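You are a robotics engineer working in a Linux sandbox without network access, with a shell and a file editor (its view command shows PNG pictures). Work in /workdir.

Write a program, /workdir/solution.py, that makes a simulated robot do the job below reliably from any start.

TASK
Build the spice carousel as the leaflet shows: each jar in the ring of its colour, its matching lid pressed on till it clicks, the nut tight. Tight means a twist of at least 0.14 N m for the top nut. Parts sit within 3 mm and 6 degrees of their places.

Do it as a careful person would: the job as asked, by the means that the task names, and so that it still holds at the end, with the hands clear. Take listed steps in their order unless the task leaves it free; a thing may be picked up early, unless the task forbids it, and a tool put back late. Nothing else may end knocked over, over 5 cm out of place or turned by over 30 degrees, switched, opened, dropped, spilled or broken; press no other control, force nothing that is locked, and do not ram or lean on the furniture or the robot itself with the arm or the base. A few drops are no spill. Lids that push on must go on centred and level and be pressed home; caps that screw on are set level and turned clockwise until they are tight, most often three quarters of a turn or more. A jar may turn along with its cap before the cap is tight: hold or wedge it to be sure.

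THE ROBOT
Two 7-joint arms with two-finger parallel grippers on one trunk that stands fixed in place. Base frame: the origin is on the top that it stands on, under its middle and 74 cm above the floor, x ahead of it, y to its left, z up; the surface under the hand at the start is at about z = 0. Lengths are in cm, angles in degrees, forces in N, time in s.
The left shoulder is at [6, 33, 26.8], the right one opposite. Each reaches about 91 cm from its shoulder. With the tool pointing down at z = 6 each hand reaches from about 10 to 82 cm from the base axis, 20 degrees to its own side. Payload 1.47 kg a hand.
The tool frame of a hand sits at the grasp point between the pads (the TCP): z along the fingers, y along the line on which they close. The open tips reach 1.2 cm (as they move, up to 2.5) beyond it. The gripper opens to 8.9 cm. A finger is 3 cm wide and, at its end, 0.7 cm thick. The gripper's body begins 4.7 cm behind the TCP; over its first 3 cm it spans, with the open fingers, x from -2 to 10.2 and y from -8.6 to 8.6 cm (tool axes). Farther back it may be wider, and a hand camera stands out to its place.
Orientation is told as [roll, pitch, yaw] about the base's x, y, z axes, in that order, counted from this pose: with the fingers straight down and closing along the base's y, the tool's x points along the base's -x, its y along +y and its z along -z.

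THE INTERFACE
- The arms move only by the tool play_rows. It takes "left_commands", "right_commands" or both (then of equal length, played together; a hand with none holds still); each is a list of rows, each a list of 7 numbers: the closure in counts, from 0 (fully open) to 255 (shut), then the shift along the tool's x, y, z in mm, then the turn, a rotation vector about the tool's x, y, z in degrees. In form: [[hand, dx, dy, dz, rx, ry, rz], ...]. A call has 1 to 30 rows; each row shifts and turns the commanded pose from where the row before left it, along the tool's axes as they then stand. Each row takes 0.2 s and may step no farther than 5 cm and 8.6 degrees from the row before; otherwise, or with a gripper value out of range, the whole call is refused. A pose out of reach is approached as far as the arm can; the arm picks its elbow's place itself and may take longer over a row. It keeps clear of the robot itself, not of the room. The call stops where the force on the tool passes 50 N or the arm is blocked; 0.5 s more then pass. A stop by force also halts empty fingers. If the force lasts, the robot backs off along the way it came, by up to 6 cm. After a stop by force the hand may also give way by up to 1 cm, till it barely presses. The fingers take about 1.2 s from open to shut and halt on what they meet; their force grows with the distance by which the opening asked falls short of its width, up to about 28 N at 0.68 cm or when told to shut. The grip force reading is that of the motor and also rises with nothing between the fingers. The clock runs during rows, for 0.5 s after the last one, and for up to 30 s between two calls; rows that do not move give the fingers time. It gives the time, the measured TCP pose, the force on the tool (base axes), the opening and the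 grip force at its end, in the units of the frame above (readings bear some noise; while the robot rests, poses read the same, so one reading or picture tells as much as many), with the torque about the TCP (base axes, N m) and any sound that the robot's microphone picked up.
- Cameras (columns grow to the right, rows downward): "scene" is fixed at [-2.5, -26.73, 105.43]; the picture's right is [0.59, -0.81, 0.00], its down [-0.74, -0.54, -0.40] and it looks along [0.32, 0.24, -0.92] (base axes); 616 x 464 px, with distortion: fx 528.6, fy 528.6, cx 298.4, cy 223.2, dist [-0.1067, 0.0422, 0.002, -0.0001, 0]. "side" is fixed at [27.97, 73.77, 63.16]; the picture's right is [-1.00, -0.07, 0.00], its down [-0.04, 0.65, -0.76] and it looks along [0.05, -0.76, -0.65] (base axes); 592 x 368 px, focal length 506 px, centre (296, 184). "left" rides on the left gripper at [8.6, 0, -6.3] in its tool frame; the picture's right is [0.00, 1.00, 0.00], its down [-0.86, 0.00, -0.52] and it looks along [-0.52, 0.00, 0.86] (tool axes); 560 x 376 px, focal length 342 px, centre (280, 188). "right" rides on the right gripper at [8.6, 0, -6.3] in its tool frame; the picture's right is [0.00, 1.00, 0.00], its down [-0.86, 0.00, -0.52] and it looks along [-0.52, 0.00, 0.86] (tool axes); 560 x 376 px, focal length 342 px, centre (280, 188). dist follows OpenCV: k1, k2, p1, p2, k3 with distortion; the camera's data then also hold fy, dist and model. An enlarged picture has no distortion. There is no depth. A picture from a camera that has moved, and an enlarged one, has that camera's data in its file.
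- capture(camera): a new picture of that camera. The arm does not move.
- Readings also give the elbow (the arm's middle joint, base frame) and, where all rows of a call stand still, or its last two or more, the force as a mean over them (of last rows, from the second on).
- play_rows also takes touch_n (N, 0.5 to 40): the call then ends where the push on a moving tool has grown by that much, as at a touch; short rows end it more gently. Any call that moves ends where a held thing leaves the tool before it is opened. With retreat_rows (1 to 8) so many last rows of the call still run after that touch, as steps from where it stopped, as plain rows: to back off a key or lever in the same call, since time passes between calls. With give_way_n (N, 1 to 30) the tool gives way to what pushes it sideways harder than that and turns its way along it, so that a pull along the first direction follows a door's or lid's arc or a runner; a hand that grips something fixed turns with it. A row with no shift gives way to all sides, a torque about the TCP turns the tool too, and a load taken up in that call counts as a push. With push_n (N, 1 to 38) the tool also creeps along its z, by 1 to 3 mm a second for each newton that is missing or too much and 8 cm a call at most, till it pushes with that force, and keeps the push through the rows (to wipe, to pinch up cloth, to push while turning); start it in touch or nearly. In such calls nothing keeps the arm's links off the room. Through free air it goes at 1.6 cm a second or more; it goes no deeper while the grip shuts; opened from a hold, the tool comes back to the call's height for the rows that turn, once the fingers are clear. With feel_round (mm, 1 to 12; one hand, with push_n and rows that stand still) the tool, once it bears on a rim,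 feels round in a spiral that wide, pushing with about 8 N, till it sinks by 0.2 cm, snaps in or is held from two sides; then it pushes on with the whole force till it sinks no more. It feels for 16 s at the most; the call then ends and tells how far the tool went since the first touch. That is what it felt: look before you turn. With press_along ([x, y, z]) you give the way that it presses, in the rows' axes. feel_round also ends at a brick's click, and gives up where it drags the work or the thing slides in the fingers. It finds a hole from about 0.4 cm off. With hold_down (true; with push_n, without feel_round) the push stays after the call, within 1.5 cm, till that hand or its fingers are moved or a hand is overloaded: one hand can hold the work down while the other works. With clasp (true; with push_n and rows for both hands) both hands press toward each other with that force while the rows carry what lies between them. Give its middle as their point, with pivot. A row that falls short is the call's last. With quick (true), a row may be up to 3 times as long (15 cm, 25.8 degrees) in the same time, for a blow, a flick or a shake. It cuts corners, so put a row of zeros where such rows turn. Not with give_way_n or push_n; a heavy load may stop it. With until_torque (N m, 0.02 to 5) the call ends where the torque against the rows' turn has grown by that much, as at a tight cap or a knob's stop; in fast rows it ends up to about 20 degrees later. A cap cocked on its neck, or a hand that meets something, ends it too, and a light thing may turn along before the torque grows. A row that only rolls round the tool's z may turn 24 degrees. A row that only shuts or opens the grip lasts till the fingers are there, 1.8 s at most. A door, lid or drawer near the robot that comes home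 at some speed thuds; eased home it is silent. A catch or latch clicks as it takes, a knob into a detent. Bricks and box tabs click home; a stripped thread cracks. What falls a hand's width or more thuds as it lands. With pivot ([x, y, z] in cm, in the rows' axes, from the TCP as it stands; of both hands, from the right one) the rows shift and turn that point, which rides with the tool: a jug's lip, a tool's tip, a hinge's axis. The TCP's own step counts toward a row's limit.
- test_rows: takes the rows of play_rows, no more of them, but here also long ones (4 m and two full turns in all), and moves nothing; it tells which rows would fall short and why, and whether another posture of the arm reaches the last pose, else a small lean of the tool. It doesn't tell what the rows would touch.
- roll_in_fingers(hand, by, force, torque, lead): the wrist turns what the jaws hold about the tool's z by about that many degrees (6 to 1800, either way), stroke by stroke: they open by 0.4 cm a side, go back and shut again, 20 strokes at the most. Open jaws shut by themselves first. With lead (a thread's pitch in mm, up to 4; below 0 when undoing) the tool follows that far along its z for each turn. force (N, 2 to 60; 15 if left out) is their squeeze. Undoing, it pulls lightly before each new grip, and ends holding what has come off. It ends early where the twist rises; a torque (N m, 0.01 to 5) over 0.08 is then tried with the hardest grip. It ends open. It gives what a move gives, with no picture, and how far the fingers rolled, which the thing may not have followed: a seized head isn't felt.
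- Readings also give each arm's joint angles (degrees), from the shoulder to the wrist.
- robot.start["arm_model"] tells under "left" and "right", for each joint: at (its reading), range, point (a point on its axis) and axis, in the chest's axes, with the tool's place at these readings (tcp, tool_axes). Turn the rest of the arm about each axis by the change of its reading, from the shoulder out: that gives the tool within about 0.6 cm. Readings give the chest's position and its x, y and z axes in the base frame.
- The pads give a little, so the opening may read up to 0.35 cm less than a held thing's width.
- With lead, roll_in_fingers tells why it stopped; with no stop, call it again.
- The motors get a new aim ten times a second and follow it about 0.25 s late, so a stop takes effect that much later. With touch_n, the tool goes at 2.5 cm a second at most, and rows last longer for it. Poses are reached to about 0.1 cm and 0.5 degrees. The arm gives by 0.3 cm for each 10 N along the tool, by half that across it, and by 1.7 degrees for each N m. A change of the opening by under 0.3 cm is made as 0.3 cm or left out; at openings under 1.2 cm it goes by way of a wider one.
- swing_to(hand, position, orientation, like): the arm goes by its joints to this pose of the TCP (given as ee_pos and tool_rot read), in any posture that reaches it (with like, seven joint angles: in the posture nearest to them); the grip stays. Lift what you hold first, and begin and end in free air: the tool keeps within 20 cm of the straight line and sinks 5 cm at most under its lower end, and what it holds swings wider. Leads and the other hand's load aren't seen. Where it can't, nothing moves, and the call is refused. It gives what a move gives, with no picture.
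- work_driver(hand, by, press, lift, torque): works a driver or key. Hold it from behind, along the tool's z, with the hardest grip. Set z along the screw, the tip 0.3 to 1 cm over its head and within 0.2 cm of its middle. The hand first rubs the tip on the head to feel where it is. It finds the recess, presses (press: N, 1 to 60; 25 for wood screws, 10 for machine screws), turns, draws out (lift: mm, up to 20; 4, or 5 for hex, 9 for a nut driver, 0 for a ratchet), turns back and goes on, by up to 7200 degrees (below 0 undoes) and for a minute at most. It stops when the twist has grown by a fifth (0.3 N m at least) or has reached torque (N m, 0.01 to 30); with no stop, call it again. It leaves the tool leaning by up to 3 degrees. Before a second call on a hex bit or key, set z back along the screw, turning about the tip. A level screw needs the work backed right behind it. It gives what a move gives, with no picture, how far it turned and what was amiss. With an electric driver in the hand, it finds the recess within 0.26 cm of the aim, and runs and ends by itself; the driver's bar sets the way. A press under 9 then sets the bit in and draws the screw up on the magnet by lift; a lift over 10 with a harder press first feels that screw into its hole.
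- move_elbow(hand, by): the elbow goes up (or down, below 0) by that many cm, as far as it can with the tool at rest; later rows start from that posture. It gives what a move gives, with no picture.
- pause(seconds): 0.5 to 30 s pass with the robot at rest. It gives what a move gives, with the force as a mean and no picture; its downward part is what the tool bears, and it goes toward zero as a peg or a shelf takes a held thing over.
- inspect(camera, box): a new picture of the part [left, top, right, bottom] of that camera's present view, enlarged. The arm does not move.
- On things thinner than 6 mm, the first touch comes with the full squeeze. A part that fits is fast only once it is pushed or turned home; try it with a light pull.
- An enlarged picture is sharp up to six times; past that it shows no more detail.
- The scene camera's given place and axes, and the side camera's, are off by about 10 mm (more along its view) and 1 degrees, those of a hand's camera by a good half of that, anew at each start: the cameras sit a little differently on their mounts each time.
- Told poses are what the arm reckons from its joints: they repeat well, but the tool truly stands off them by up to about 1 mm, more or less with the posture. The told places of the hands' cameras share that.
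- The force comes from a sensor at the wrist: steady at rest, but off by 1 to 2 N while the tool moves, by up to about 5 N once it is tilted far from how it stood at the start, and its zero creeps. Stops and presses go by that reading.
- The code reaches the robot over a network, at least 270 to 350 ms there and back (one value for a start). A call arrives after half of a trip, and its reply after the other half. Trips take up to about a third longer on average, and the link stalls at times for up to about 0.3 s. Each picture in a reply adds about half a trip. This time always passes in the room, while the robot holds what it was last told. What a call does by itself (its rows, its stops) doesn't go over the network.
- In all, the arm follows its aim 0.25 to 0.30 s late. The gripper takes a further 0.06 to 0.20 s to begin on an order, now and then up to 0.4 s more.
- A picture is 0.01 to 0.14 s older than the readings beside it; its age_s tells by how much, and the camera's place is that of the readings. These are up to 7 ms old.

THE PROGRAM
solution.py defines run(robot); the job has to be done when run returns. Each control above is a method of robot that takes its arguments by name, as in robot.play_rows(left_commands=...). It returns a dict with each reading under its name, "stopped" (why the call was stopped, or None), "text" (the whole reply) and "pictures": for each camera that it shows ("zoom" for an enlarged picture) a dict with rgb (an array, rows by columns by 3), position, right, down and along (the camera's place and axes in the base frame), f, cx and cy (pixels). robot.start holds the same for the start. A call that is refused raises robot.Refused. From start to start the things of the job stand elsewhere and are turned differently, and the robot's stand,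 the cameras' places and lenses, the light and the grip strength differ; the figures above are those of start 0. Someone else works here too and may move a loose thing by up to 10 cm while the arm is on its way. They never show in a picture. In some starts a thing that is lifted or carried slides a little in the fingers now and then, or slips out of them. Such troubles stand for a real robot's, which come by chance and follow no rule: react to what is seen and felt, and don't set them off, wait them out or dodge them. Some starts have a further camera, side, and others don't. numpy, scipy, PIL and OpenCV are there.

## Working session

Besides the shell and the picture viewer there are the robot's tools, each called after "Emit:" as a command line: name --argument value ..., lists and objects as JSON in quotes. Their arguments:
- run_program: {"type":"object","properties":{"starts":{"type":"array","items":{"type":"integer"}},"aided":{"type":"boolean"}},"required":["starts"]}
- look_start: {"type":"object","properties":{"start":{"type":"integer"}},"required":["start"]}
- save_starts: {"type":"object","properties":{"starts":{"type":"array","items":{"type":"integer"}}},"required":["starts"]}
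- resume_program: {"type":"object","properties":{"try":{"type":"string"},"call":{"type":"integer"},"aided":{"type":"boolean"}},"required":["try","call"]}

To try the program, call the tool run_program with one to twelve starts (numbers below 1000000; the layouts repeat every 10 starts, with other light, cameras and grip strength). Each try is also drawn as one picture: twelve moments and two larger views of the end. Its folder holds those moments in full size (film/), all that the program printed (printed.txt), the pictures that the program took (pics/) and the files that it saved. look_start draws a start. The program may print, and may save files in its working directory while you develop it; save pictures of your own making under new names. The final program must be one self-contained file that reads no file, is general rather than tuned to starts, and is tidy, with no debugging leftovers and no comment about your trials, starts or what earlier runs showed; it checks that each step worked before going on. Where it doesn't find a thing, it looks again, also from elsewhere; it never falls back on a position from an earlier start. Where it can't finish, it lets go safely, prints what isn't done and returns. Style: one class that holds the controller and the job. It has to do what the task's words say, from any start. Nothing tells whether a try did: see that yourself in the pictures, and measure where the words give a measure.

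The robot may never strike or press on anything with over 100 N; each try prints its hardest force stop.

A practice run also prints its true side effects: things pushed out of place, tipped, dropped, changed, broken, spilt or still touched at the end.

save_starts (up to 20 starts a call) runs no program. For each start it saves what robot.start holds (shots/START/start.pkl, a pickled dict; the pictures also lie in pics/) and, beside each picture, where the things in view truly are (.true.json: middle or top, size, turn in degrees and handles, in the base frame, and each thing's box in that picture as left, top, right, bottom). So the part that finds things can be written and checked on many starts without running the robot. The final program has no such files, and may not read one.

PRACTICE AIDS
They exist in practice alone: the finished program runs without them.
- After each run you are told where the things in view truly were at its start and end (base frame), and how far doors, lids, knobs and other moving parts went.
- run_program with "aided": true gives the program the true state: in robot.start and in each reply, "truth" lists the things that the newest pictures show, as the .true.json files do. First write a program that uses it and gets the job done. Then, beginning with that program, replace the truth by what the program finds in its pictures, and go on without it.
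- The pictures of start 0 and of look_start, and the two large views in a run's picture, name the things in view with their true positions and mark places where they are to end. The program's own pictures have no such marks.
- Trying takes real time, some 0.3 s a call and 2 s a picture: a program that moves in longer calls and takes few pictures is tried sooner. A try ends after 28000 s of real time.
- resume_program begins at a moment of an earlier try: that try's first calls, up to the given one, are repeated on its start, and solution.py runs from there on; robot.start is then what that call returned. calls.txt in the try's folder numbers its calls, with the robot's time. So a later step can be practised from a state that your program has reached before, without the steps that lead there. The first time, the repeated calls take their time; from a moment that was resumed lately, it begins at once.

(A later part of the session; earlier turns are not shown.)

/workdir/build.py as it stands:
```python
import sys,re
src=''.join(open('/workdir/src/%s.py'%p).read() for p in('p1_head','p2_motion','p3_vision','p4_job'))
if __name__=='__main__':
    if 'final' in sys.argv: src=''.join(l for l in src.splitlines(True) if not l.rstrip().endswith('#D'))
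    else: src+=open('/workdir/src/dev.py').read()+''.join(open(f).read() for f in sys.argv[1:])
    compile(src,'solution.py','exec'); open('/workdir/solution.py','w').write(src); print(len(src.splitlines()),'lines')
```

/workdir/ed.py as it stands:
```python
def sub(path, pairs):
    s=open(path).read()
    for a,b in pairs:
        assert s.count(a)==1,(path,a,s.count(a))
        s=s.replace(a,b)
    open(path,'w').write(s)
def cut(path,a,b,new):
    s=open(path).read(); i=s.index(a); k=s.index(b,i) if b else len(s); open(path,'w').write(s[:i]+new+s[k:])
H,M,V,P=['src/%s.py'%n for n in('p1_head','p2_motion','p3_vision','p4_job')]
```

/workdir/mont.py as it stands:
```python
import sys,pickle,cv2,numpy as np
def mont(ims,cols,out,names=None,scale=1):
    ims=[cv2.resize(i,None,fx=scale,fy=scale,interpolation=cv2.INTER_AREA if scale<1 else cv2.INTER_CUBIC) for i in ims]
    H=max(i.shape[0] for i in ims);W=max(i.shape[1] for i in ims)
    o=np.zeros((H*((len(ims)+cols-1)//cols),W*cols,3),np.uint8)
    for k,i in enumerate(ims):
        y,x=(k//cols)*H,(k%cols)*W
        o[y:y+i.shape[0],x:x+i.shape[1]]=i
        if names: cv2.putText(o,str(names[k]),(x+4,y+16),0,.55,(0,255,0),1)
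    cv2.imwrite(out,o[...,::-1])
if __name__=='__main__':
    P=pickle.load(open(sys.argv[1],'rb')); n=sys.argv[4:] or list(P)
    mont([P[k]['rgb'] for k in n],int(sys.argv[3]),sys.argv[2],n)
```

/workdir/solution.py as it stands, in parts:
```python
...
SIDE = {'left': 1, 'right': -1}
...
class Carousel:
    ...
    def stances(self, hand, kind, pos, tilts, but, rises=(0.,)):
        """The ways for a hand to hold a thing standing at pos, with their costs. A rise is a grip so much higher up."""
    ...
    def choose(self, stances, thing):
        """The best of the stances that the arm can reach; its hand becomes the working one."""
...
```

```bash
cd /workdir && cmp solution.py final_a.py && echo "solution = final_a"; ls runs | tail -4; grep -n "def cramped" -A28 src/p4_job.py; ./lg.sh 035_start64 'nut|lower|feel' 190 | tail -16; ./lg.sh 035_start66 'nut|lower|feel' 190 | tail -14
```

```text
solution = final_a
034_start67
035_start62
035_start64
035_start66
503:    def cramped(self):
504-        """Whether the leaflet stands so close behind the foot that the turntable would meet it."""
505-        foot = self.things['foot']
506-        behind = foot.pos + [(10.5, y, 0.) for y in np.linspace(-3, 3, 13)]
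507-        votes = [np.sign(PALE - saturation(sample(view.lab, project(view, behind)))) @ self.visible(view, behind)
508-                 for view in foot.views]
509-        log('  cramped', votes, round(self.leaflet - foot.pos[0], 1))  #D
510-        return sum(votes) > 0 and self.leaflet < behind[0, 0]
511-
512-    def make_room(self):
513-        """Slides the foot a little away from the leaflet, by its rod."""
514-        foot, grip = self.things['foot'], GRIPS['foot']
515-        grasp = self.choose([s for hand in SIDE for s in self.stances(hand, 'foot', foot.pos, grip.tilts, ('foot', 'washer'))], foot).pose
516-        self.set_fingers(grip.opening)
517-        self.travel(backed(grasp, CRUISE))
518-        self.guarded(grasp)
519-        self.set_fingers(0.)
520-        log('  rod', self.reading('opening'), self.reading('ft_force'), grasp.round(1))  #D
521-        self.shift([-4., 0., 0.], step=.2, touch_n=20)
522-        log('  slid', self.reading('opening'), self.reading('ft_force'), self.pose().round(1))  #D
523-        self.set_fingers(grip.opening)
524-        self.withdraw()
525-        self.find_carousel()
526-
527-    def recover(self):
528-        """Brings the hand clear and empty after a step went wrong."""
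529-        for _ in range(4):
530-            try:
531-                if self.held and self.held.pos[2] < 17 and apart(self.held.pos, self.base().pos) < 3:
 83 180.1 lower True [41.35 -14.43 4.04] [.6 .6 1.6]
 143 303.3 lower True [42.09 -14.42 14.45] [-.5 -1. -.3]
 144 316.2 feel [42.08 -14.4 6.48]
 145 318.9 lower True [42.06 -14.39 2.9] [.3 -.5 .3]
 167 357.6 lower False [42.07 -14.54 13.94] [.2 -.1 -.2]
 168 361.7 lower True [42.05 -14.53 7.01] [.1 -.7 .9]
 172 364.4 PICK nut right nut None 0 -180 rise .0 cost .4 [24. -45.49 .4]
 175 369.6 sight nut m .74 [24.1 -45.57 .41] d [.1 -.08 .01] lean [.0,.0] yaw 2.2 err [-.1,-.07,-.04] [.66]
 178 376.1 sight nut m .78 [24.1 -45.56 .43] d [. .01 .02] lean [.0,.0] yaw 2.1 err [-.1,-.06,-.02] [.54]
 182 384.3 BRING nut 0 -178 [42.03 -14.46 16.15]
 184 389.1 held nut m .74 off [.01 .03 3.25] d [-.02 .03 -.1] lean [.9,-.2] op 3.57 err [-.12,-.08,.03]
 186 391.2 held nut m .73 off [.04 .07 3.27] d [.03 .05 .03] lean [.4,.1] op 3.57 err [-.06,-.08,.14] tilt 1
 189 396.2 lower True [42.15 -14.36 16.73] [-.2 -.5 .6]
 191 402.5 feel [42.05 -14.49 16.19]
 192 404.0 lower True [42.05 -14.49 16.19] [.6 -.4 1.]
 195 564.9 nut 2100.0 [42.18 -14.36 19.04 -1.7 -1.1 -285.8]
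 123 266.5 feel [42.63 -13.9 6.97]
 124 269.5 lower True [42.64 -13.92 2.8] [-.1 .4 .3]
 146 310.0 lower False [42.64 -14.05 13.99] [.5 2.4 .]
 147 314.1 lower True [42.6 -14.03 6.93] [-.3 .7 1.3]
 151 316.9 PICK nut right nut None 0 -178 rise .0 cost .3 [25.31 -45.49 .4]
 154 322.9 sight nut m .72 [25.39 -45.52 .41] d [.07 -.02 .01] lean [.0,.0] yaw -1.0 err [-.01,-.02,-.04] [.66]
 157 330.2 sight nut m .80 [25.39 -45.53 .44] d [-. -.01 .02] lean [.0,.0] yaw -1.0 err [-.01,-.03,-.01] [.49]
 161 338.4 BRING nut 0 -178 [42.63 -13.95 16.15]
 163 344.1 held nut m .69 off [-.03 .08 3.17] d [-. .08 -.04] lean [1.2,-.2] op 3.56 err [.08,-.09,.07]
 165 347.2 held nut m .71 off [-.02 .07 3.17] d [.01 -.01 -.01] lean [-.3,.0] op 3.56 err [.02,-.1,.09] tilt 1
 168 352.5 lower True [42.7 -13.95 16.61] [-.1 .4 -.5]
 170 373.2 feel [42.65 -13.81 16.23]
 171 374.7 lower True [42.66 -13.94 16.18] [-.9 -3.7 1.7]
 174 549.9 nut 2150.0 [42.66 -14.12 18.49 1.1 .4 -174.3]
```

```bash
cd /workdir && python3 - <<'E'
from ed import *
sub(P,[("""        grasp = self.choose([s for hand in SIDE for s in self.stances(hand, 'foot', foot.pos, grip.tilts, ('foot', 'washer'))], foot).pose
""","""        stances = [s for hand in SIDE for s in self.stances(hand, 'foot', foot.pos, grip.tilts, ('foot', 'washer'))]
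        grasp = self.choose(stances, foot).pose
""")])
E
python3 build.py final && python3 lint.py && cp solution.py final_b.py && rm -rf src_v9 && cp -r src src_v9
```

```text
1478 lines
unused globals ['run']
unused methods ['__init__'] dups []
unused fields []
unknown self. set()
longest [(130, 879), (130, 597), (129, 881), (129, 875), (129, 851), (129, 832), (129, 449), (129, 361), (129, 144), (127, 1076), (127, 936), (127, 577)]
blank runs []
[]
```

Emit:
run_program --starts '[13102,14104,15100,16101,17103,18105,19106,20107,21108,22109,23112,24114]'

```text
start 13102: the program ran to its end; ended at 1250 s after 557 calls; force stops 0; side effects: none; picture: runs/036_start13102/film.png
truly, at the start (base frame, cm): carousel foot middle [36.2, -11.8, 8.4], turned 98.0 degrees; thrust washer middle [18.3, -32.5, 0.9], turned -96.0 degrees; spice turntable middle [32.9, -42.3, 2.4], turned -96.0 degrees; bamboo sleeve middle [17.0, -40.6, 4.6], turned -96.0 degrees; cayenne jar middle [36.4, 7.1, 4.4], turned -90.0 degrees; mace jar middle [28.8, 14.7, 4.4], turned -90.0 degrees; turmeric jar middle [42.8, 0.3, 4.0], turned 64.0 degrees; thyme jar middle [12.8, 9.2, 4.0], turned 36.0 degrees; poppy jar middle [28.8, 7.1, 4.4], turned -90.0 degrees; sumac jar middle [44.0, 14.7, 4.4], turned -90.0 degrees; nigella jar middle [21.4, 10.6, 4.4], turned -19.0 degrees; sesame jar middle [37.1, 13.6, 4.4], turned 125.0 degrees; top nut middle [16.2, -48.0, 2.2], turned -96.0 degrees; red jar lid middle [28.8, 22.3, 1.2], turned -90.0 degrees; orange jar lid middle [44.0, 29.9, 1.2], turned -90.0 degrees; yellow jar lid middle [35.3, 22.9, 1.2], turned -157.0 degrees
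truly, at the end (base frame, cm): carousel foot middle [36.2, -11.8, 8.4], turned 98.0 degrees; thrust washer middle [36.2, -11.8, 2.3], turned -79.0 degrees; spice turntable middle [36.2, -11.9, 4.8], turned -93.0 degrees; bamboo sleeve middle [36.2, -11.9, 11.0], turned -92.0 degrees; cayenne jar middle [28.0, -11.6, 7.6], turned -93.0 degrees; mace jar middle [30.1, -17.6, 7.6], turned -48.0 degrees; turmeric jar middle [35.8, -20.2, 7.6], turned -1.0 degrees; thyme jar middle [41.8, -18.1, 7.6], turned 47.0 degrees; poppy jar middle [44.6, -12.3, 7.6], turned -69.0 degrees; sumac jar middle [42.4, -6.2, 7.6], turned -47.0 degrees; nigella jar middle [36.6, -3.7, 7.6], turned 32.0 degrees; sesame jar middle [30.7, -5.8, 7.6], turned 79.0 degrees; top nut middle [36.2, -11.8, 17.1], turned -95.0 degrees; red jar lid middle [28.0, -11.6, 11.4], turned -79.0 degrees; orange jar lid middle [30.1, -17.6, 11.4], turned -25.0 degrees; yellow jar lid middle [35.8, -20.2, 11.4], turned -118.0 degrees
The carousel is built.

start 14104: the program ran to its end; ended at 1217 s after 518 calls; force stops 0; side effects: none; picture: runs/036_start14104/film.png
truly, at the start (base frame, cm): carousel foot middle [41.4, -14.3, 8.4], turned 84.0 degrees; thrust washer middle [23.2, -33.9, 0.9], turned -67.0 degrees; spice turntable middle [40.0, -37.5, 2.4], turned -88.0 degrees; bamboo sleeve middle [16.0, -34.3, 4.2], turned 135.0 degrees; cayenne jar middle [41.4, 7.1, 4.4], turned -90.0 degrees; mace jar middle [31.7, 0.6, 4.0], turned 3.0 degrees; turmeric jar middle [49.0, 7.1, 4.4], turned -90.0 degrees; thyme jar middle [10.8, 4.8, 4.0], turned 125.0 degrees; poppy jar middle [35.4, 11.0, 4.4], turned -173.0 degrees; sumac jar middle [49.0, 14.7, 4.4], turned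 -90.0 degrees; nigella jar middle [11.0, 12.6, 4.0], turned 39.0 degrees; sesame jar middle [41.4, 14.7, 4.4], turned -90.0 degrees; top nut middle [24.2, -45.5, 2.2], turned -88.0 degrees; red jar lid middle [33.8, 22.3, 1.2], turned -90.0 degrees; orange jar lid middle [49.0, 29.9, 1.2], turned -90.0 degrees; yellow jar lid middle [41.4, 22.3, 1.2], turned -90.0 degrees
truly, at the end (base frame, cm): carousel foot middle [41.4, -14.3, 8.4], turned 85.0 degrees; thrust washer middle [41.4, -14.3, 2.3], turned -39.0 degrees; spice turntable middle [41.4, -14.3, 4.8], turned -87.0 degrees; bamboo sleeve middle [41.4, -14.3, 11.0], turned 133.0 degrees; cayenne jar middle [33.2, -14.8, 7.6], turned -73.0 degrees; mace jar middle [35.9, -20.5, 7.6], turned -55.0 degrees; turmeric jar middle [41.8, -22.7, 7.6], turned -46.0 degrees; thyme jar middle [47.6, -19.9, 7.6], turned -132.0 degrees; poppy jar middle [49.8, -13.9, 7.6], turned -129.0 degrees; sumac jar middle [47.0, -8.2, 7.6], turned 128.0 degrees; nigella jar middle [40.9, -6.1, 7.6], turned 78.0 degrees; sesame jar middle [35.3, -8.9, 7.6], turned -17.0 degrees; top nut middle [41.4, -14.3, 17.1], turned -81.0 degrees; red jar lid middle [33.2, -14.8, 11.4], turned -168.0 degrees; orange jar lid middle [35.9, -20.5, 11.4], turned -11.0 degrees; yellow jar lid middle [41.8, -22.7, 11.4], turned -50.0 degrees
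The carousel is built.

start 15100: the program ran to its end; ended at 1327 s after 577 calls; force stops 0; side effects: none; picture: runs/036_start15100/film.png
truly, at the start (base frame, cm): carousel foot middle [39.9, -11.7, 8.4], turned -7.0 degrees; thrust washer middle [24.8, -33.3, 0.9], turned 152.0 degrees; spice turntable middle [41.4, -38.0, 2.4], turned -90.0 degrees; bamboo sleeve middle [16.9, -37.0, 4.2], turned 164.0 degrees; cayenne jar middle [42.0, 15.4, 4.4], turned 90.0 degrees; mace jar middle [33.8, 14.7, 4.4], turned -90.0 degrees; turmeric jar middle [49.5, 5.5, 4.4], turned -97.0 degrees; thyme jar middle [9.4, 23.6, 4.0], turned -93.0 degrees; poppy jar middle [34.8, 7.9, 4.4], turned 1.0 degrees; sumac jar middle [49.9, 11.7, 4.4], turned 83.0 degrees; nigella jar middle [13.3, 4.9, 4.0], turned -7.0 degrees; sesame jar middle [33.8, 0.4, 4.0], turned 113.0 degrees; top nut middle [25.4, -45.5, 2.2], turned -90.0 degrees; red jar lid middle [33.8, 22.3, 1.2], turned -90.0 degrees; orange jar lid middle [49.0, 29.9, 1.2], turned -90.0 degrees; yellow jar lid middle [41.4, 22.3, 1.2], turned -90.0 degrees
truly, at the end (base frame, cm): carousel foot middle [39.9, -11.8, 8.4], turned -7.0 degrees; thrust washer middle [39.9, -11.8, 2.3], turned 143.0 degrees; spice turntable middle [39.9, -11.8, 4.8], turned -98.0 degrees; bamboo sleeve middle [39.9, -11.8, 11.0], turned 162.0 degrees; cayenne jar middle [31.7, -10.7, 7.6], turned 84.0 degrees; mace jar middle [33.3, -16.8, 7.6], turned -67.0 degrees; turmeric jar middle [38.7, -20.1, 7.6], turned -57.0 degrees; thyme jar middle [44.9, -18.5, 7.6], turned -45.0 degrees; poppy jar middle [48.1, -13.1, 7.6], turned 45.0 degrees; sumac jar middle [46.5, -6.9, 7.6], turned -71.0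 degrees; nigella jar middle [41.1, -3.7, 7.6], turned 37.0 degrees; sesame jar middle [35.0, -5.2, 7.6], turned 59.0 degrees; top nut middle [39.9, -11.8, 17.1], turned -86.0 degrees; red jar lid middle [31.7, -10.7, 11.4], turned -103.0 degrees; orange jar lid middle [33.3, -16.8, 11.4], turned -43.0 degrees; yellow jar lid middle [38.7, -20.1, 11.4], turned -51.0 degrees
Trying again, as the fingers met something beside the purple lid.
The carousel is built.

start 16101: the program ran to its end; ended at 1284 s after 601 calls; force stops 0; side effects: none; picture: runs/036_start16101/film.png
truly, at the start (base frame, cm): carousel foot middle [34.9, -15.0, 8.4], turned 111.0 degrees; thrust washer middle [7.6, -44.8, 0.5], turned -179.0 degrees; spice turntable middle [36.4, -43.0, 2.4], turned -90.0 degrees; bamboo sleeve middle [19.2, -41.7, 4.6], turned -106.0 degrees; cayenne jar middle [36.4, 2.1, 4.4], turned -90.0 degrees; mace jar middle [28.8, 9.7, 4.4], turned -90.0 degrees; turmeric jar middle [44.0, 2.1, 4.4], turned -90.0 degrees; thyme jar middle [20.7, 12.7, 4.4], turned 156.0 degrees; poppy jar middle [28.8, 2.1, 4.4], turned -90.0 degrees; sumac jar middle [44.0, 9.7, 4.4], turned -90.0 degrees; nigella jar middle [9.9, 11.2, 4.0], turned 5.0 degrees; sesame jar middle [36.4, 9.7, 4.4], turned -90.0 degrees; top nut middle [20.4, -50.5, 2.2], turned -90.0 degrees; red jar lid middle [28.8, 17.3, 1.2], turned -90.0 degrees; orange jar lid middle [44.0, 24.9, 1.2], turned -90.0 degrees; yellow jar lid middle [36.4, 17.3, 1.2], turned -90.0 degrees
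truly, at the end (base frame, cm): carousel foot middle [34.9, -15.1, 8.4], turned 111.0 degrees; thrust washer middle [34.9, -15.1, 2.3], turned -118.0 degrees; spice turntable middle [34.9, -15.1, 4.8], turned -87.0 degrees; bamboo sleeve middle [34.9, -15.1, 11.0], turned -108.0 degrees; cayenne jar middle [26.6, -15.5, 7.6], turned -56.0 degrees; mace jar middle [29.4, -21.3, 7.6], turned -39.0 degrees; turmeric jar middle [35.3, -23.5, 7.6], turned -143.0 degrees; thyme jar middle [41.1, -20.7, 7.6], turned 150.0 degrees; poppy jar middle [43.3, -14.7, 7.6], turned -60.0 degrees; sumac jar middle [40.6, -8.9, 7.6], turned -42.0 degrees; nigella jar middle [34.6, -6.9, 7.6], turned 56.0 degrees; sesame jar middle [28.8, -9.5, 7.6], turned -142.0 degrees; top nut middle [34.9, -15.1, 17.1], turned -87.0 degrees; red jar lid middle [26.6, -15.5, 11.4], turned -36.0 degrees; orange jar lid middle [29.4, -21.3, 11.4], turned -27.0 degrees; yellow jar lid middle [35.3, -23.5, 11.4], turned -72.0 degrees
Trying again, as the washer is not where it was.
Trying again, as the yellow jar is not where it was.
The carousel is built.

start 17103: the program ran to its end; ended at 1307 s after 571 calls; force stops 0; side effects: none; picture: runs/036_start17103/film.png
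truly, at the start (base frame, cm): carousel foot middle [39.1, -1.8, 8.4], turned -59.0 degrees; thrust washer middle [23.4, -30.8, 0.9], turned -164.0 degrees; spice turntable middle [40.0, -32.8, 2.4], turned -92.0 degrees; bamboo sleeve middle [13.8, -21.0, 4.2], turned -137.0 degrees; cayenne jar middle [41.4, 17.1, 4.4], turned -90.0 degrees; mace jar middle [33.8, 24.7, 4.4], turned -90.0 degrees; turmeric jar middle [50.1, 17.8, 4.4], turned 171.0 degrees; thyme jar middle [25.9, 19.6, 4.4], turned 120.0 degrees; poppy jar middle [33.8, 17.1, 4.4], turned -90.0 degrees; sumac jar middle [49.0, 24.7, 4.4], turned -90.0 degrees; nigella jar middle [16.0, 17.9, 4.0], turned 111.0 degrees; sesame jar middle [42.8, 25.2, 4.4], turned -75.0 degrees; top nut middle [23.7, -39.6, 2.2], turned -92.0 degrees; red jar lid middle [33.8, 32.3, 1.2], turned -90.0 degrees; orange jar lid middle [49.0, 39.9, 1.2], turned -90.0 degrees; yellow jar lid middle [41.4, 32.3, 1.2], turned -90.0 degrees
truly, at the end (base frame, cm): carousel foot middle [39.2, -1.8, 8.4], turned -59.0 degrees; thrust washer middle [39.1, -1.8, 2.3], turned -179.0 degrees; spice turntable middle [39.1, -1.8, 4.8], turned -132.0 degrees; bamboo sleeve middle [39.1, -1.8, 11.0], turned -131.0 degrees; cayenne jar middle [33.1, 3.7, 7.6], turned -24.0 degrees; mace jar middle [30.9, -2.2, 7.6], turned -146.0 degrees; turmeric jar middle [33.5, -7.9, 7.6], turned -156.0 degrees; thyme jar middle [39.6, -10.1, 7.6], turned 152.0 degrees; poppy jar middle [45.3, -7.5, 7.6], turned -50.0 degrees; sumac jar middle [47.5, -1.5, 7.6], turned 173.0 degrees; nigella jar middle [44.8, 4.3, 7.6], turned 158.0 degrees; sesame jar middle [38.8, 6.4, 7.6], turned -123.0 degrees; top nut middle [39.2, -1.8, 17.1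], turned -90.0 degrees; red jar lid middle [33.1, 3.7, 11.4], turned -74.0 degrees; orange jar lid middle [30.9, -2.2, 11.4], turned -75.0 degrees; yellow jar lid middle [33.5, -7.9, 11.4], turned -42.0 degrees
Trying again, as the fingers met something beside the black lid.
The carousel is built.

start 18105: the program ran to its end; ended at 1155 s after 532 calls; force stops 0; side effects: none; picture: runs/036_start18105/film.png
truly, at the start (base frame, cm): carousel foot middle [37.8, -8.6, 8.4], turned 170.0 degrees; thrust washer middle [22.5, -32.9, 0.9], turned -92.0 degrees; spice turntable middle [37.8, -41.8, 2.4], turned -92.0 degrees; bamboo sleeve middle [21.7, -39.6, 4.6], turned -81.0 degrees; cayenne jar middle [41.4, 7.1, 4.4], turned -90.0 degrees; mace jar middle [33.0, 15.8, 4.4], turned -155.0 degrees; turmeric jar middle [49.1, 5.5, 4.4], turned -87.0 degrees; thyme jar middle [25.9, 6.4, 4.4], turned 1.0 degrees; poppy jar middle [32.2, 7.6, 4.4], turned 178.0 degrees; sumac jar middle [48.8, 12.0, 4.4], turned -26.0 degrees; nigella jar middle [17.7, 17.7, 4.0], turned -95.0 degrees; sesame jar middle [41.4, 14.7, 4.4], turned -90.0 degrees; top nut middle [21.5, -48.6, 2.2], turned -92.0 degrees; red jar lid middle [33.8, 22.3, 1.2], turned -90.0 degrees; orange jar lid middle [49.0, 29.9, 1.2], turned -90.0 degrees; yellow jar lid middle [42.4, 22.2, 1.2], turned 125.0 degrees
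truly, at the end (base frame, cm): carousel foot middle [37.7, -8.5, 8.4], turned 170.0 degrees; thrust washer middle [37.8, -8.6, 2.3], turned -95.0 degrees; spice turntable middle [37.8, -8.6, 4.8], turned -94.0 degrees; bamboo sleeve middle [37.8, -8.6, 11.0], turned -75.0 degrees; cayenne jar middle [29.6, -8.0, 7.6], turned -94.0 degrees; mace jar middle [31.5, -14.0, 7.6], turned 90.0 degrees; turmeric jar middle [37.2, -17.0, 7.6], turned -39.0 degrees; thyme jar middle [43.2, -15.0, 7.6], turned 26.0 degrees; poppy jar middle [46.1, -9.2, 7.6], turned -139.0 degrees; sumac jar middle [44.1, -3.2, 7.6], turned -174.0 degrees; nigella jar middle [38.5, -0.4, 7.6], turned -56.0 degrees; sesame jar middle [32.4, -2.4, 7.6], turned -16.0 degrees; top nut middle [37.7, -8.5, 17.1], turned -88.0 degrees; red jar lid middle [29.6, -8.0, 11.4], turned -178.0 degrees; orange jar lid middle [31.5, -14.0, 11.4], turned -16.0 degrees; yellow jar lid middle [37.2, -17.0, 11.4], turned 132.0 degrees
Trying again, as the orange jar is not where it was.
The carousel is built.

start 19106: the program ran to its end; ended at 1160 s after 514 calls; force stops 0; side effects: none; picture: runs/036_start19106/film.png
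truly, at the start (base frame, cm): carousel foot middle [41.8, -14.2, 8.4], turned -176.0 degrees; thrust washer middle [16.2, -26.6, 0.5], turned -52.0 degrees; spice turntable middle [41.4, -38.0, 2.4], turned -90.0 degrees; bamboo sleeve middle [15.1, -40.3, 4.2], turned -13.0 degrees; cayenne jar middle [43.0, 0.5, 4.0], turned 72.0 degrees; mace jar middle [28.3, 0.5, 4.0], turned 49.0 degrees; turmeric jar middle [49.0, 7.1, 4.4], turned -90.0 degrees; thyme jar middle [30.0, 21.4, 4.4], turned 83.0 degrees; poppy jar middle [32.8, 14.5, 4.4], turned 51.0 degrees; sumac jar middle [49.0, 14.7, 4.4], turned -90.0 degrees; nigella jar middle [15.7, 8.1, 4.0], turned -29.0 degrees; sesame jar middle [40.0, 9.1, 4.4], turned 101.0 degrees; top nut middle [25.4, -45.5, 2.2], turned -90.0 degrees; red jar lid middle [37.0, 23.1, 1.2], turned 1.0 degrees; orange jar lid middle [49.0, 29.9, 1.2], turned -90.0 degrees; yellow jar lid middle [42.2, 15.7, 1.2], turned -86.0 degrees
truly, at the end (base frame, cm): carousel foot middle [41.6, -14.0, 8.4], turned -174.0 degrees; thrust washer middle [41.7, -14.0, 2.3], turned -47.0 degrees; spice turntable middle [41.7, -14.1, 4.8], turned -85.0 degrees; bamboo sleeve middle [41.7, -14.1, 11.0], turned -11.0 degrees; cayenne jar middle [33.4, -14.8, 7.6], turned 60.0 degrees; mace jar middle [36.4, -20.4, 7.6], turned 89.0 degrees; turmeric jar middle [42.4, -22.4, 7.6], turned 4.0 degrees; thyme jar middle [48.1, -19.5, 7.6], turned 125.0 degrees; poppy jar middle [50.1, -13.4, 7.6], turned 95.0 degrees; sumac jar middle [47.1, -7.6, 7.6], turned 134.0 degrees; nigella jar middle [41.0, -5.9, 7.6], turned 15.0 degrees; sesame jar middle [35.4, -8.7, 7.6], turned 176.0 degrees; top nut middle [41.6, -14.0, 17.1], turned -82.0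 degrees; red jar lid middle [33.4, -14.8, 11.4], turned -50.0 degrees; orange jar lid middle [36.4, -20.4, 11.4], turned -30.0 degrees; yellow jar lid middle [42.4, -22.4, 11.4], turned -41.0 degrees
The carousel is built.

start 20107: the program ran to its end; ended at 1244 s after 566 calls; force stops 0; side effects: none; picture: runs/036_start20107/film.png
truly, at the start (base frame, cm): carousel foot middle [32.2, -10.3, 8.4], turned 124.0 degrees; thrust washer middle [25.2, -33.5, 0.9], turned 77.0 degrees; spice turntable middle [41.4, -38.0, 2.4], turned -90.0 degrees; bamboo sleeve middle [14.7, -28.1, 4.2], turned 140.0 degrees; cayenne jar middle [41.4, 7.1, 4.4], turned -90.0 degrees; mace jar middle [33.8, 14.7, 4.4], turned -90.0 degrees; turmeric jar middle [49.0, 7.1, 4.4], turned -90.0 degrees; thyme jar middle [25.9, 22.3, 4.4], turned 47.0 degrees; poppy jar middle [34.5, 5.6, 4.4], turned -152.0 degrees; sumac jar middle [49.0, 14.7, 4.4], turned -90.0 degrees; nigella jar middle [12.1, 5.3, 4.0], turned 57.0 degrees; sesame jar middle [41.4, 14.7, 4.4], turned -90.0 degrees; top nut middle [25.4, -45.5, 2.2], turned -90.0 degrees; red jar lid middle [33.8, 22.3, 1.2], turned -90.0 degrees; orange jar lid middle [49.0, 29.9, 1.2], turned -90.0 degrees; yellow jar lid middle [41.4, 22.3, 1.2], turned -90.0 degrees
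truly, at the end (base frame, cm): thrust washer middle [32.2, -10.3, 2.3], turned 77.0 degrees; spice turntable middle [32.2, -10.3, 4.8], turned -82.0 degrees; bamboo sleeve middle [32.2, -10.3, 11.0], turned 139.0 degrees; cayenne jar middle [24.1, -11.5, 7.6], turned -73.0 degrees; mace jar middle [27.2, -17.0, 7.6], turned -146.0 degrees; turmeric jar middle [33.4, -18.6, 7.6], turned -42.0 degrees; thyme jar middle [38.9, -15.4, 7.6], turned 96.0 degrees; poppy jar middle [40.5, -9.2, 7.6], turned -123.0 degrees; sumac jar middle [37.3, -3.7, 7.6], turned 140.0 degrees; nigella jar middle [31.1, -2.2, 7.6], turned 110.0 degrees; sesame jar middle [25.7, -5.4, 7.6], turned -139.0 degrees; top nut middle [32.2, -10.3, 17.1], turned -86.0 degrees; red jar lid middle [24.1, -11.5, 11.4], turned -106.0 degrees; orange jar lid middle [27.2, -17.0, 11.4], turned -26.0 degrees; yellow jar lid middle [33.4, -18.6, 11.4], turned -42.0 degrees; green jar lid middle [38.9, -15.4, 11.4], turned -102.0 degrees
Trying again, as the red jar is not where it was.
The carousel is built.

start 21108: the program ran to its end; ended at 1228 s after 512 calls; force stops 0; side effects: none; picture: runs/036_start21108/film.png
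truly, at the start (base frame, cm): carousel foot middle [34.8, -13.8, 8.4], turned 57.0 degrees; thrust washer middle [25.3, -31.4, 0.9], turned -89.0 degrees; spice turntable middle [41.1, -39.3, 2.4], turned -89.0 degrees; bamboo sleeve middle [24.4, -42.6, 4.6], turned 174.0 degrees; cayenne jar middle [41.4, 7.1, 4.4], turned -90.0 degrees; mace jar middle [35.3, 13.5, 4.4], turned 18.0 degrees; turmeric jar middle [38.2, 0.5, 4.0], turned -163.0 degrees; thyme jar middle [28.4, 15.3, 4.4], turned 88.0 degrees; poppy jar middle [33.8, 7.1, 4.4], turned -90.0 degrees; sumac jar middle [49.0, 14.7, 4.4], turned -90.0 degrees; nigella jar middle [15.0, 7.2, 4.0], turned -121.0 degrees; sesame jar middle [41.4, 14.7, 4.4], turned -90.0 degrees; top nut middle [25.2, -47.1, 2.2], turned -89.0 degrees; red jar lid middle [37.9, 23.9, 1.2], turned 91.0 degrees; orange jar lid middle [49.0, 29.9, 1.2], turned -90.0 degrees; yellow jar lid middle [47.1, 21.5, 1.2], turned -124.0 degrees
truly, at the end (base frame, cm): carousel foot middle [34.7, -13.8, 8.4], turned 56.0 degrees; thrust washer middle [34.8, -13.8, 2.3], turned -92.0 degrees; spice turntable middle [34.8, -13.8, 4.8], turned -88.0 degrees; bamboo sleeve middle [34.8, -13.8, 11.0], turned 172.0 degrees; cayenne jar middle [26.6, -14.2, 7.6], turned -89.0 degrees; mace jar middle [29.2, -20.0, 7.6], turned 64.0 degrees; turmeric jar middle [35.0, -22.2, 7.6], turned -118.0 degrees; thyme jar middle [40.9, -19.6, 7.6], turned 142.0 degrees; poppy jar middle [43.2, -13.6, 7.6], turned -48.0 degrees; sumac jar middle [40.5, -7.7, 7.6], turned 136.0 degrees; nigella jar middle [34.5, -5.6, 7.6], turned -77.0 degrees; sesame jar middle [28.8, -8.2, 7.6], turned -141.0 degrees; top nut middle [34.7, -13.8, 17.1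], turned -84.0 degrees; red jar lid middle [26.6, -14.2, 11.4], turned 132.0 degrees; orange jar lid middle [29.2, -20.0, 11.4], turned -31.0 degrees; yellow jar lid middle [35.0, -22.2, 11.4], turned -79.0 degrees
The carousel is built.

start 22109: the program ran to its end; ended at 1258 s after 566 calls; force stops 0; side effects: none; picture: runs/036_start22109/film.png
truly, at the start (base frame, cm): carousel foot middle [34.5, -13.2, 8.4], turned 85.0 degrees; thrust washer middle [23.8, -35.0, 0.9], turned -121.0 degrees; spice turntable middle [40.8, -42.4, 2.4], turned -88.0 degrees; bamboo sleeve middle [27.1, -45.2, 4.6], turned -85.0 degrees; cayenne jar middle [48.4, -4.4, 4.0], turned 148.0 degrees; mace jar middle [33.8, 9.7, 4.4], turned -90.0 degrees; turmeric jar middle [49.4, 3.2, 4.4], turned -120.0 degrees; thyme jar middle [9.1, 10.6, 4.0], turned -104.0 degrees; poppy jar middle [36.6, 2.5, 4.4], turned -141.0 degrees; sumac jar middle [49.0, 9.7, 4.4], turned -90.0 degrees; nigella jar middle [15.9, 0.8, 4.0], turned 76.0 degrees; sesame jar middle [42.5, 11.7, 4.4], turned -103.0 degrees; top nut middle [25.2, -50.6, 2.2], turned -88.0 degrees; red jar lid middle [33.8, 17.3, 1.2], turned -90.0 degrees; orange jar lid middle [49.0, 24.9, 1.2], turned -90.0 degrees; yellow jar lid middle [41.3, 18.4, 1.2], turned -170.0 degrees
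truly, at the end (base frame, cm): thrust washer middle [34.4, -12.9, 2.3], turned -117.0 degrees; spice turntable middle [34.4, -12.9, 4.8], turned -70.0 degrees; bamboo sleeve middle [34.4, -12.9, 11.0], turned -86.0 degrees; cayenne jar middle [26.6, -15.9, 7.6], turned 173.0 degrees; mace jar middle [30.9, -20.5, 7.6], turned -44.0 degrees; turmeric jar middle [37.2, -20.8, 7.6], turned -76.0 degrees; thyme jar middle [42.0, -16.5, 7.6], turned -41.0 degrees; poppy jar middle [42.3, -10.1, 7.6], turned 68.0 degrees; sumac jar middle [38.0, -5.4, 7.6], turned -19.0 degrees; nigella jar middle [31.6, -5.2, 7.6], turned 92.0 degrees; sesame jar middle [27.0, -9.5, 7.6], turned 148.0 degrees; top nut middle [34.3, -12.9, 17.1], turned -83.0 degrees; red jar lid middle [26.6, -15.9, 11.4], turned -121.0 degrees; orange jar lid middle [30.9, -20.5, 11.4], turned 20.0 degrees; yellow jar lid middle [37.2, -20.8, 11.4], turned -126.0 degrees; green jar lid middle [42.0, -16.5, 11.4], turned 153.0 degrees
Trying again, as the fingers missed the red lid.
Trying again, as the purple lid is not where it was.
The carousel is built.

start 23112: the program ran to its end; ended at 1260 s after 531 calls; force stops 0; side effects: none; picture: runs/036_start23112/film.png
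truly, at the start (base frame, cm): carousel foot middle [36.2, -11.8, 8.4], turned 98.0 degrees; thrust washer middle [18.3, -32.5, 0.9], turned -96.0 degrees; spice turntable middle [32.9, -42.3, 2.4], turned -96.0 degrees; bamboo sleeve middle [17.0, -40.6, 4.6], turned -96.0 degrees; cayenne jar middle [36.4, 7.1, 4.4], turned -90.0 degrees; mace jar middle [28.8, 14.7, 4.4], turned -90.0 degrees; turmeric jar middle [42.8, 0.2, 4.0], turned 64.0 degrees; thyme jar middle [12.8, 9.2, 4.0], turned 36.0 degrees; poppy jar middle [28.8, 7.1, 4.4], turned -90.0 degrees; sumac jar middle [44.0, 14.7, 4.4], turned -90.0 degrees; nigella jar middle [21.4, 10.6, 4.4], turned -19.0 degrees; sesame jar middle [37.1, 13.6, 4.4], turned 125.0 degrees; top nut middle [16.2, -48.1, 2.2], turned -96.0 degrees; red jar lid middle [28.8, 22.3, 1.2], turned -90.0 degrees; orange jar lid middle [44.0, 29.9, 1.2], turned -90.0 degrees; yellow jar lid middle [35.3, 22.9, 1.2], turned -157.0 degrees
truly, at the end (base frame, cm): carousel foot middle [36.1, -11.8, 8.4], turned 96.0 degrees; thrust washer middle [36.1, -11.9, 2.3], turned -91.0 degrees; spice turntable middle [36.1, -11.9, 4.8], turned -108.0 degrees; bamboo sleeve middle [36.2, -11.9, 11.0], turned -96.0 degrees; cayenne jar middle [28.3, -9.4, 7.6], turned -108.0 degrees; mace jar middle [28.8, -15.7, 7.6], turned -63.0 degrees; turmeric jar middle [33.6, -19.8, 7.6], turned 126.0 degrees; thyme jar middle [40.0, -19.3, 7.6], turned 92.0 degrees; poppy jar middle [44.1, -14.5, 7.6], turned 140.0 degrees; sumac jar middle [43.6, -8.1, 7.6], turned -64.0 degrees; nigella jar middle [38.8, -4.0, 7.6], turned 26.0 degrees; sesame jar middle [32.4, -4.6, 7.6], turned -159.0 degrees; top nut middle [36.1, -11.8, 17.1],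 turned 161.0 degrees; red jar lid middle [28.3, -9.4, 11.4], turned -155.0 degrees; orange jar lid middle [28.8, -15.7, 11.4], turned -35.0 degrees; yellow jar lid middle [33.6, -19.8, 11.4], turned -105.0 degrees
The carousel is built.

start 24114: the program ran to its end; ended at 1199 s after 512 calls; force stops 0; side effects: none; picture: runs/036_start24114/film.png
truly, at the start (base frame, cm): carousel foot middle [41.4, -14.3, 8.4], turned 84.0 degrees; thrust washer middle [23.2, -33.9, 0.9], turned -67.0 degrees; spice turntable middle [40.0, -37.5, 2.4], turned -88.0 degrees; bamboo sleeve middle [16.0, -34.3, 4.2], turned 135.0 degrees; cayenne jar middle [41.4, 7.1, 4.4], turned -90.0 degrees; mace jar middle [31.7, 0.6, 4.0], turned 3.0 degrees; turmeric jar middle [49.0, 7.1, 4.4], turned -90.0 degrees; thyme jar middle [10.8, 4.8, 4.0], turned 125.0 degrees; poppy jar middle [35.4, 11.0, 4.4], turned -173.0 degrees; sumac jar middle [49.0, 14.7, 4.4], turned -90.0 degrees; nigella jar middle [11.0, 12.6, 4.0], turned 39.0 degrees; sesame jar middle [41.4, 14.7, 4.4], turned -90.0 degrees; top nut middle [24.2, -45.5, 2.2], turned -88.0 degrees; red jar lid middle [33.8, 22.3, 1.2], turned -90.0 degrees; orange jar lid middle [49.0, 29.9, 1.2], turned -90.0 degrees; yellow jar lid middle [41.4, 22.3, 1.2], turned -90.0 degrees
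truly, at the end (base frame, cm): carousel foot middle [41.4, -14.4, 8.4], turned 84.0 degrees; thrust washer middle [41.4, -14.4, 2.3], turned -109.0 degrees; spice turntable middle [41.4, -14.4, 4.8], turned -86.0 degrees; bamboo sleeve middle [41.4, -14.4, 11.0], turned 133.0 degrees; cayenne jar middle [33.3, -15.1, 7.6], turned -73.0 degrees; mace jar middle [36.1, -20.7, 7.6], turned -52.0 degrees; turmeric jar middle [42.1, -22.7, 7.6], turned -46.0 degrees; thyme jar middle [47.8, -19.9, 7.6], turned -136.0 degrees; poppy jar middle [49.8, -13.8, 7.6], turned -127.0 degrees; sumac jar middle [46.9, -8.2, 7.6], turned 130.0 degrees; nigella jar middle [40.8, -6.2, 7.6], turned 77.0 degrees; sesame jar middle [35.2, -9.1, 7.6], turned -17.0 degrees; top nut middle [41.4, -14.4, 17.1], turned -86.0 degrees; red jar lid middle [33.3, -15.1, 11.4], turned 130.0 degrees; orange jar lid middle [36.1, -20.7, 11.4], turned -9.0 degrees; yellow jar lid middle [42.1, -22.7, 11.4], turned -53.0 degrees
The carousel is built.
```

```bash
cd /workdir && cmp solution.py final_b.py && echo "solution = final_b"; ls runs/036_start23112; grep -n -B14 -A2 'roll_in' runs/036_start23112/calls.txt | cut -c1-200 | tail -40; for d in runs/036_*; do echo $d $(grep -c roll_in $d/calls.txt); done
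```

```text
solution = final_b
calls.txt
film
film.png
pics
printed.txt
solution.py
124-124 262.8 s play_rows
125-125 267.6 s play_rows
126-126 268.0 s capture
127-127 273.7 s play_rows
128-128 275.4 s play_rows
129-129 276.8 s play_rows
130-130 277.2 s test_rows
131-131 282.2 s play_rows
132-132 282.6 s capture
133-133 284.4 s play_rows
134-134 284.8 s capture
135-135 286.4 s play_rows
136-136 287.6 s play_rows
137-137 290.2 s play_rows
138:138 342.5 s roll_in_fingers
139:139 396.5 s roll_in_fingers
140:140 451.8 s roll_in_fingers
141:141 467.6 s roll_in_fingers
142-142 468.7 s play_rows
143-143 469.8 s play_rows
runs/036_start13102 3
runs/036_start14104 3
runs/036_start15100 3
runs/036_start16101 3
runs/036_start17103 3
runs/036_start18105 3
runs/036_start19106 3
runs/036_start20107 3
runs/036_start21108 3
runs/036_start22109 3
runs/036_start23112 4
runs/036_start24114 3
```

```bash
cd /workdir && python3 - <<'E'
import glob,cv2,numpy as np
from mont import mont
ims=[];names=[]
for d in sorted(glob.glob('runs/036_*')):
    f=sorted(glob.glob(d+'/film/11_*.png'))[0]; im=cv2.imread(f)[...,::-1]; ims.append(im); names.append(d[9:])
print(ims[0].shape)
mont(ims,3,'view/a.png',names,min(1,620/ims[0].shape[1]))
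E
```

```text
(400, 640, 3)
```

View /workdir/view/a.png

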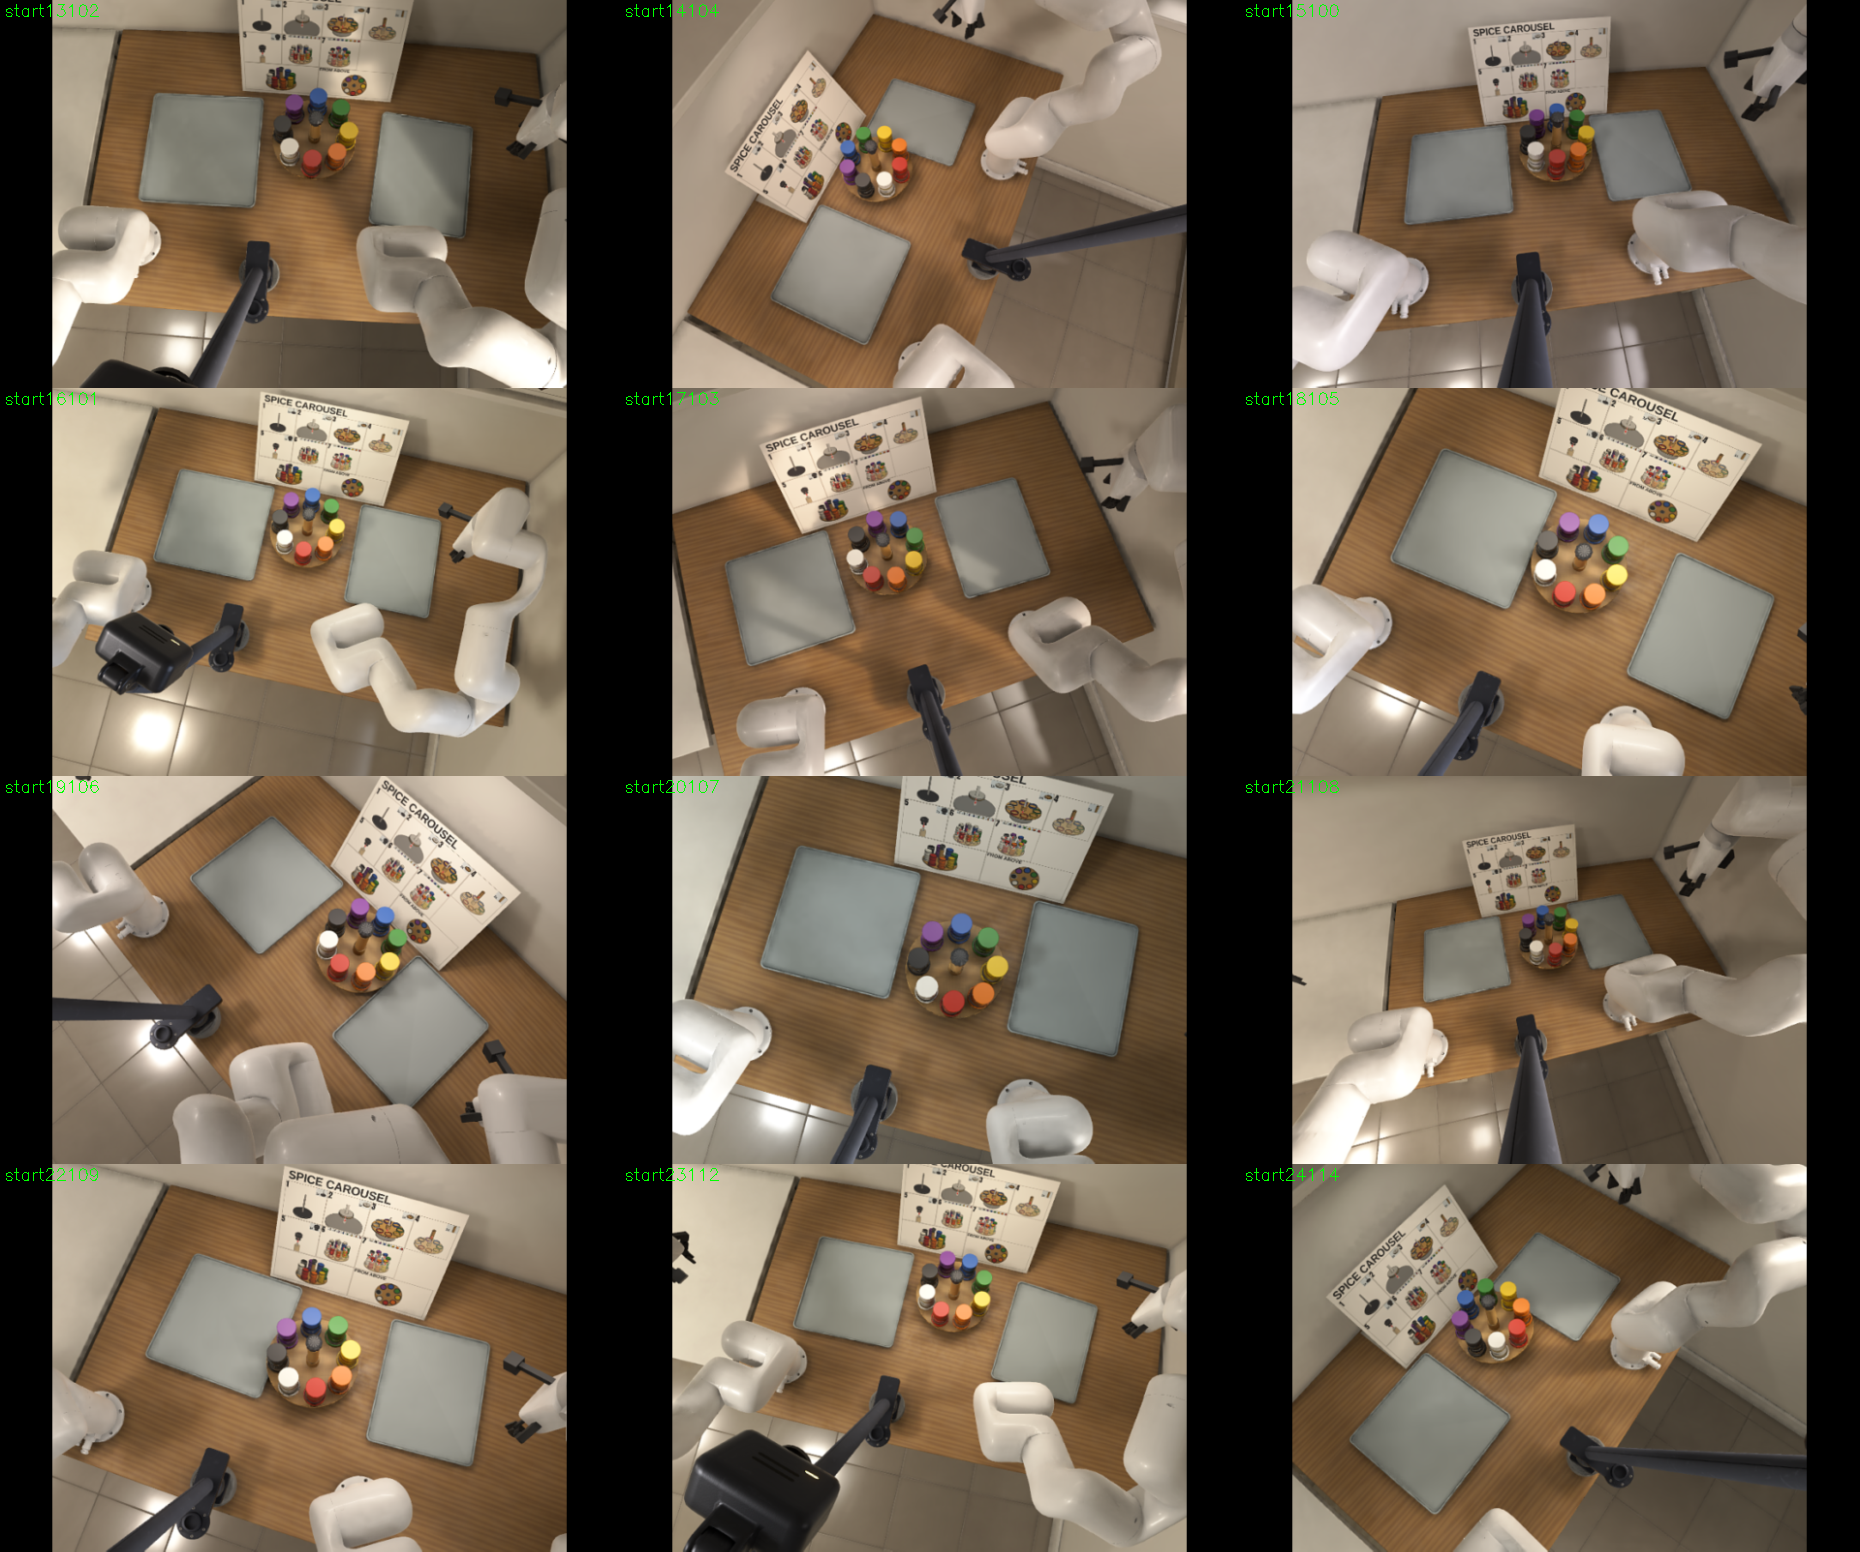

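```bash
cd /workdir && head -30 probe.py; cat > solution.py <<'E'
import numpy as np
def run(robot):
    h='right' if abs(robot.start['right_ee_pos'][2]-19)<2 else 'left'
    def show(tag,r): print(tag,r[h+'_ee_pos'],r[h+'_tool_rot'],'T',r[h+'_ft_torque'],'op',r[h+'_opening'],r.get('stopped'))
    show('start',robot.start); print([l for l in robot.start['text'].split('\n') if 'roll' in l or 'stopped' in l])
    r=robot.play_rows(**{h+'_commands':[[255,0,0,0,0,0,0]]}); show('shut',r)
    for k in range(8):
        r=robot.play_rows(**{h+'_commands':[[255,0,0,0,0,0,.7]]+[[255,0,0,0,0,0,0]]*2}); show('turn %.1f'%(.7*k+.7),r)
        if abs(r[h+'_ft_torque'][2])>.22: break
E
```

```text
def run(robot):
    s=robot.start
    print([l[:330] for l in s['text'].split('\n') if not l.startswith(('left_','chest','right_joint','right_elbow'))])
    r=robot.capture(camera='right')
    T=r.get('truth') or []
    for t in (T['things'] if isinstance(T,dict) else T):
        if t['name'] in('top nut','carousel foot','bamboo sleeve'): print(t['name'],t['centre'],t.get('tilt'))
```

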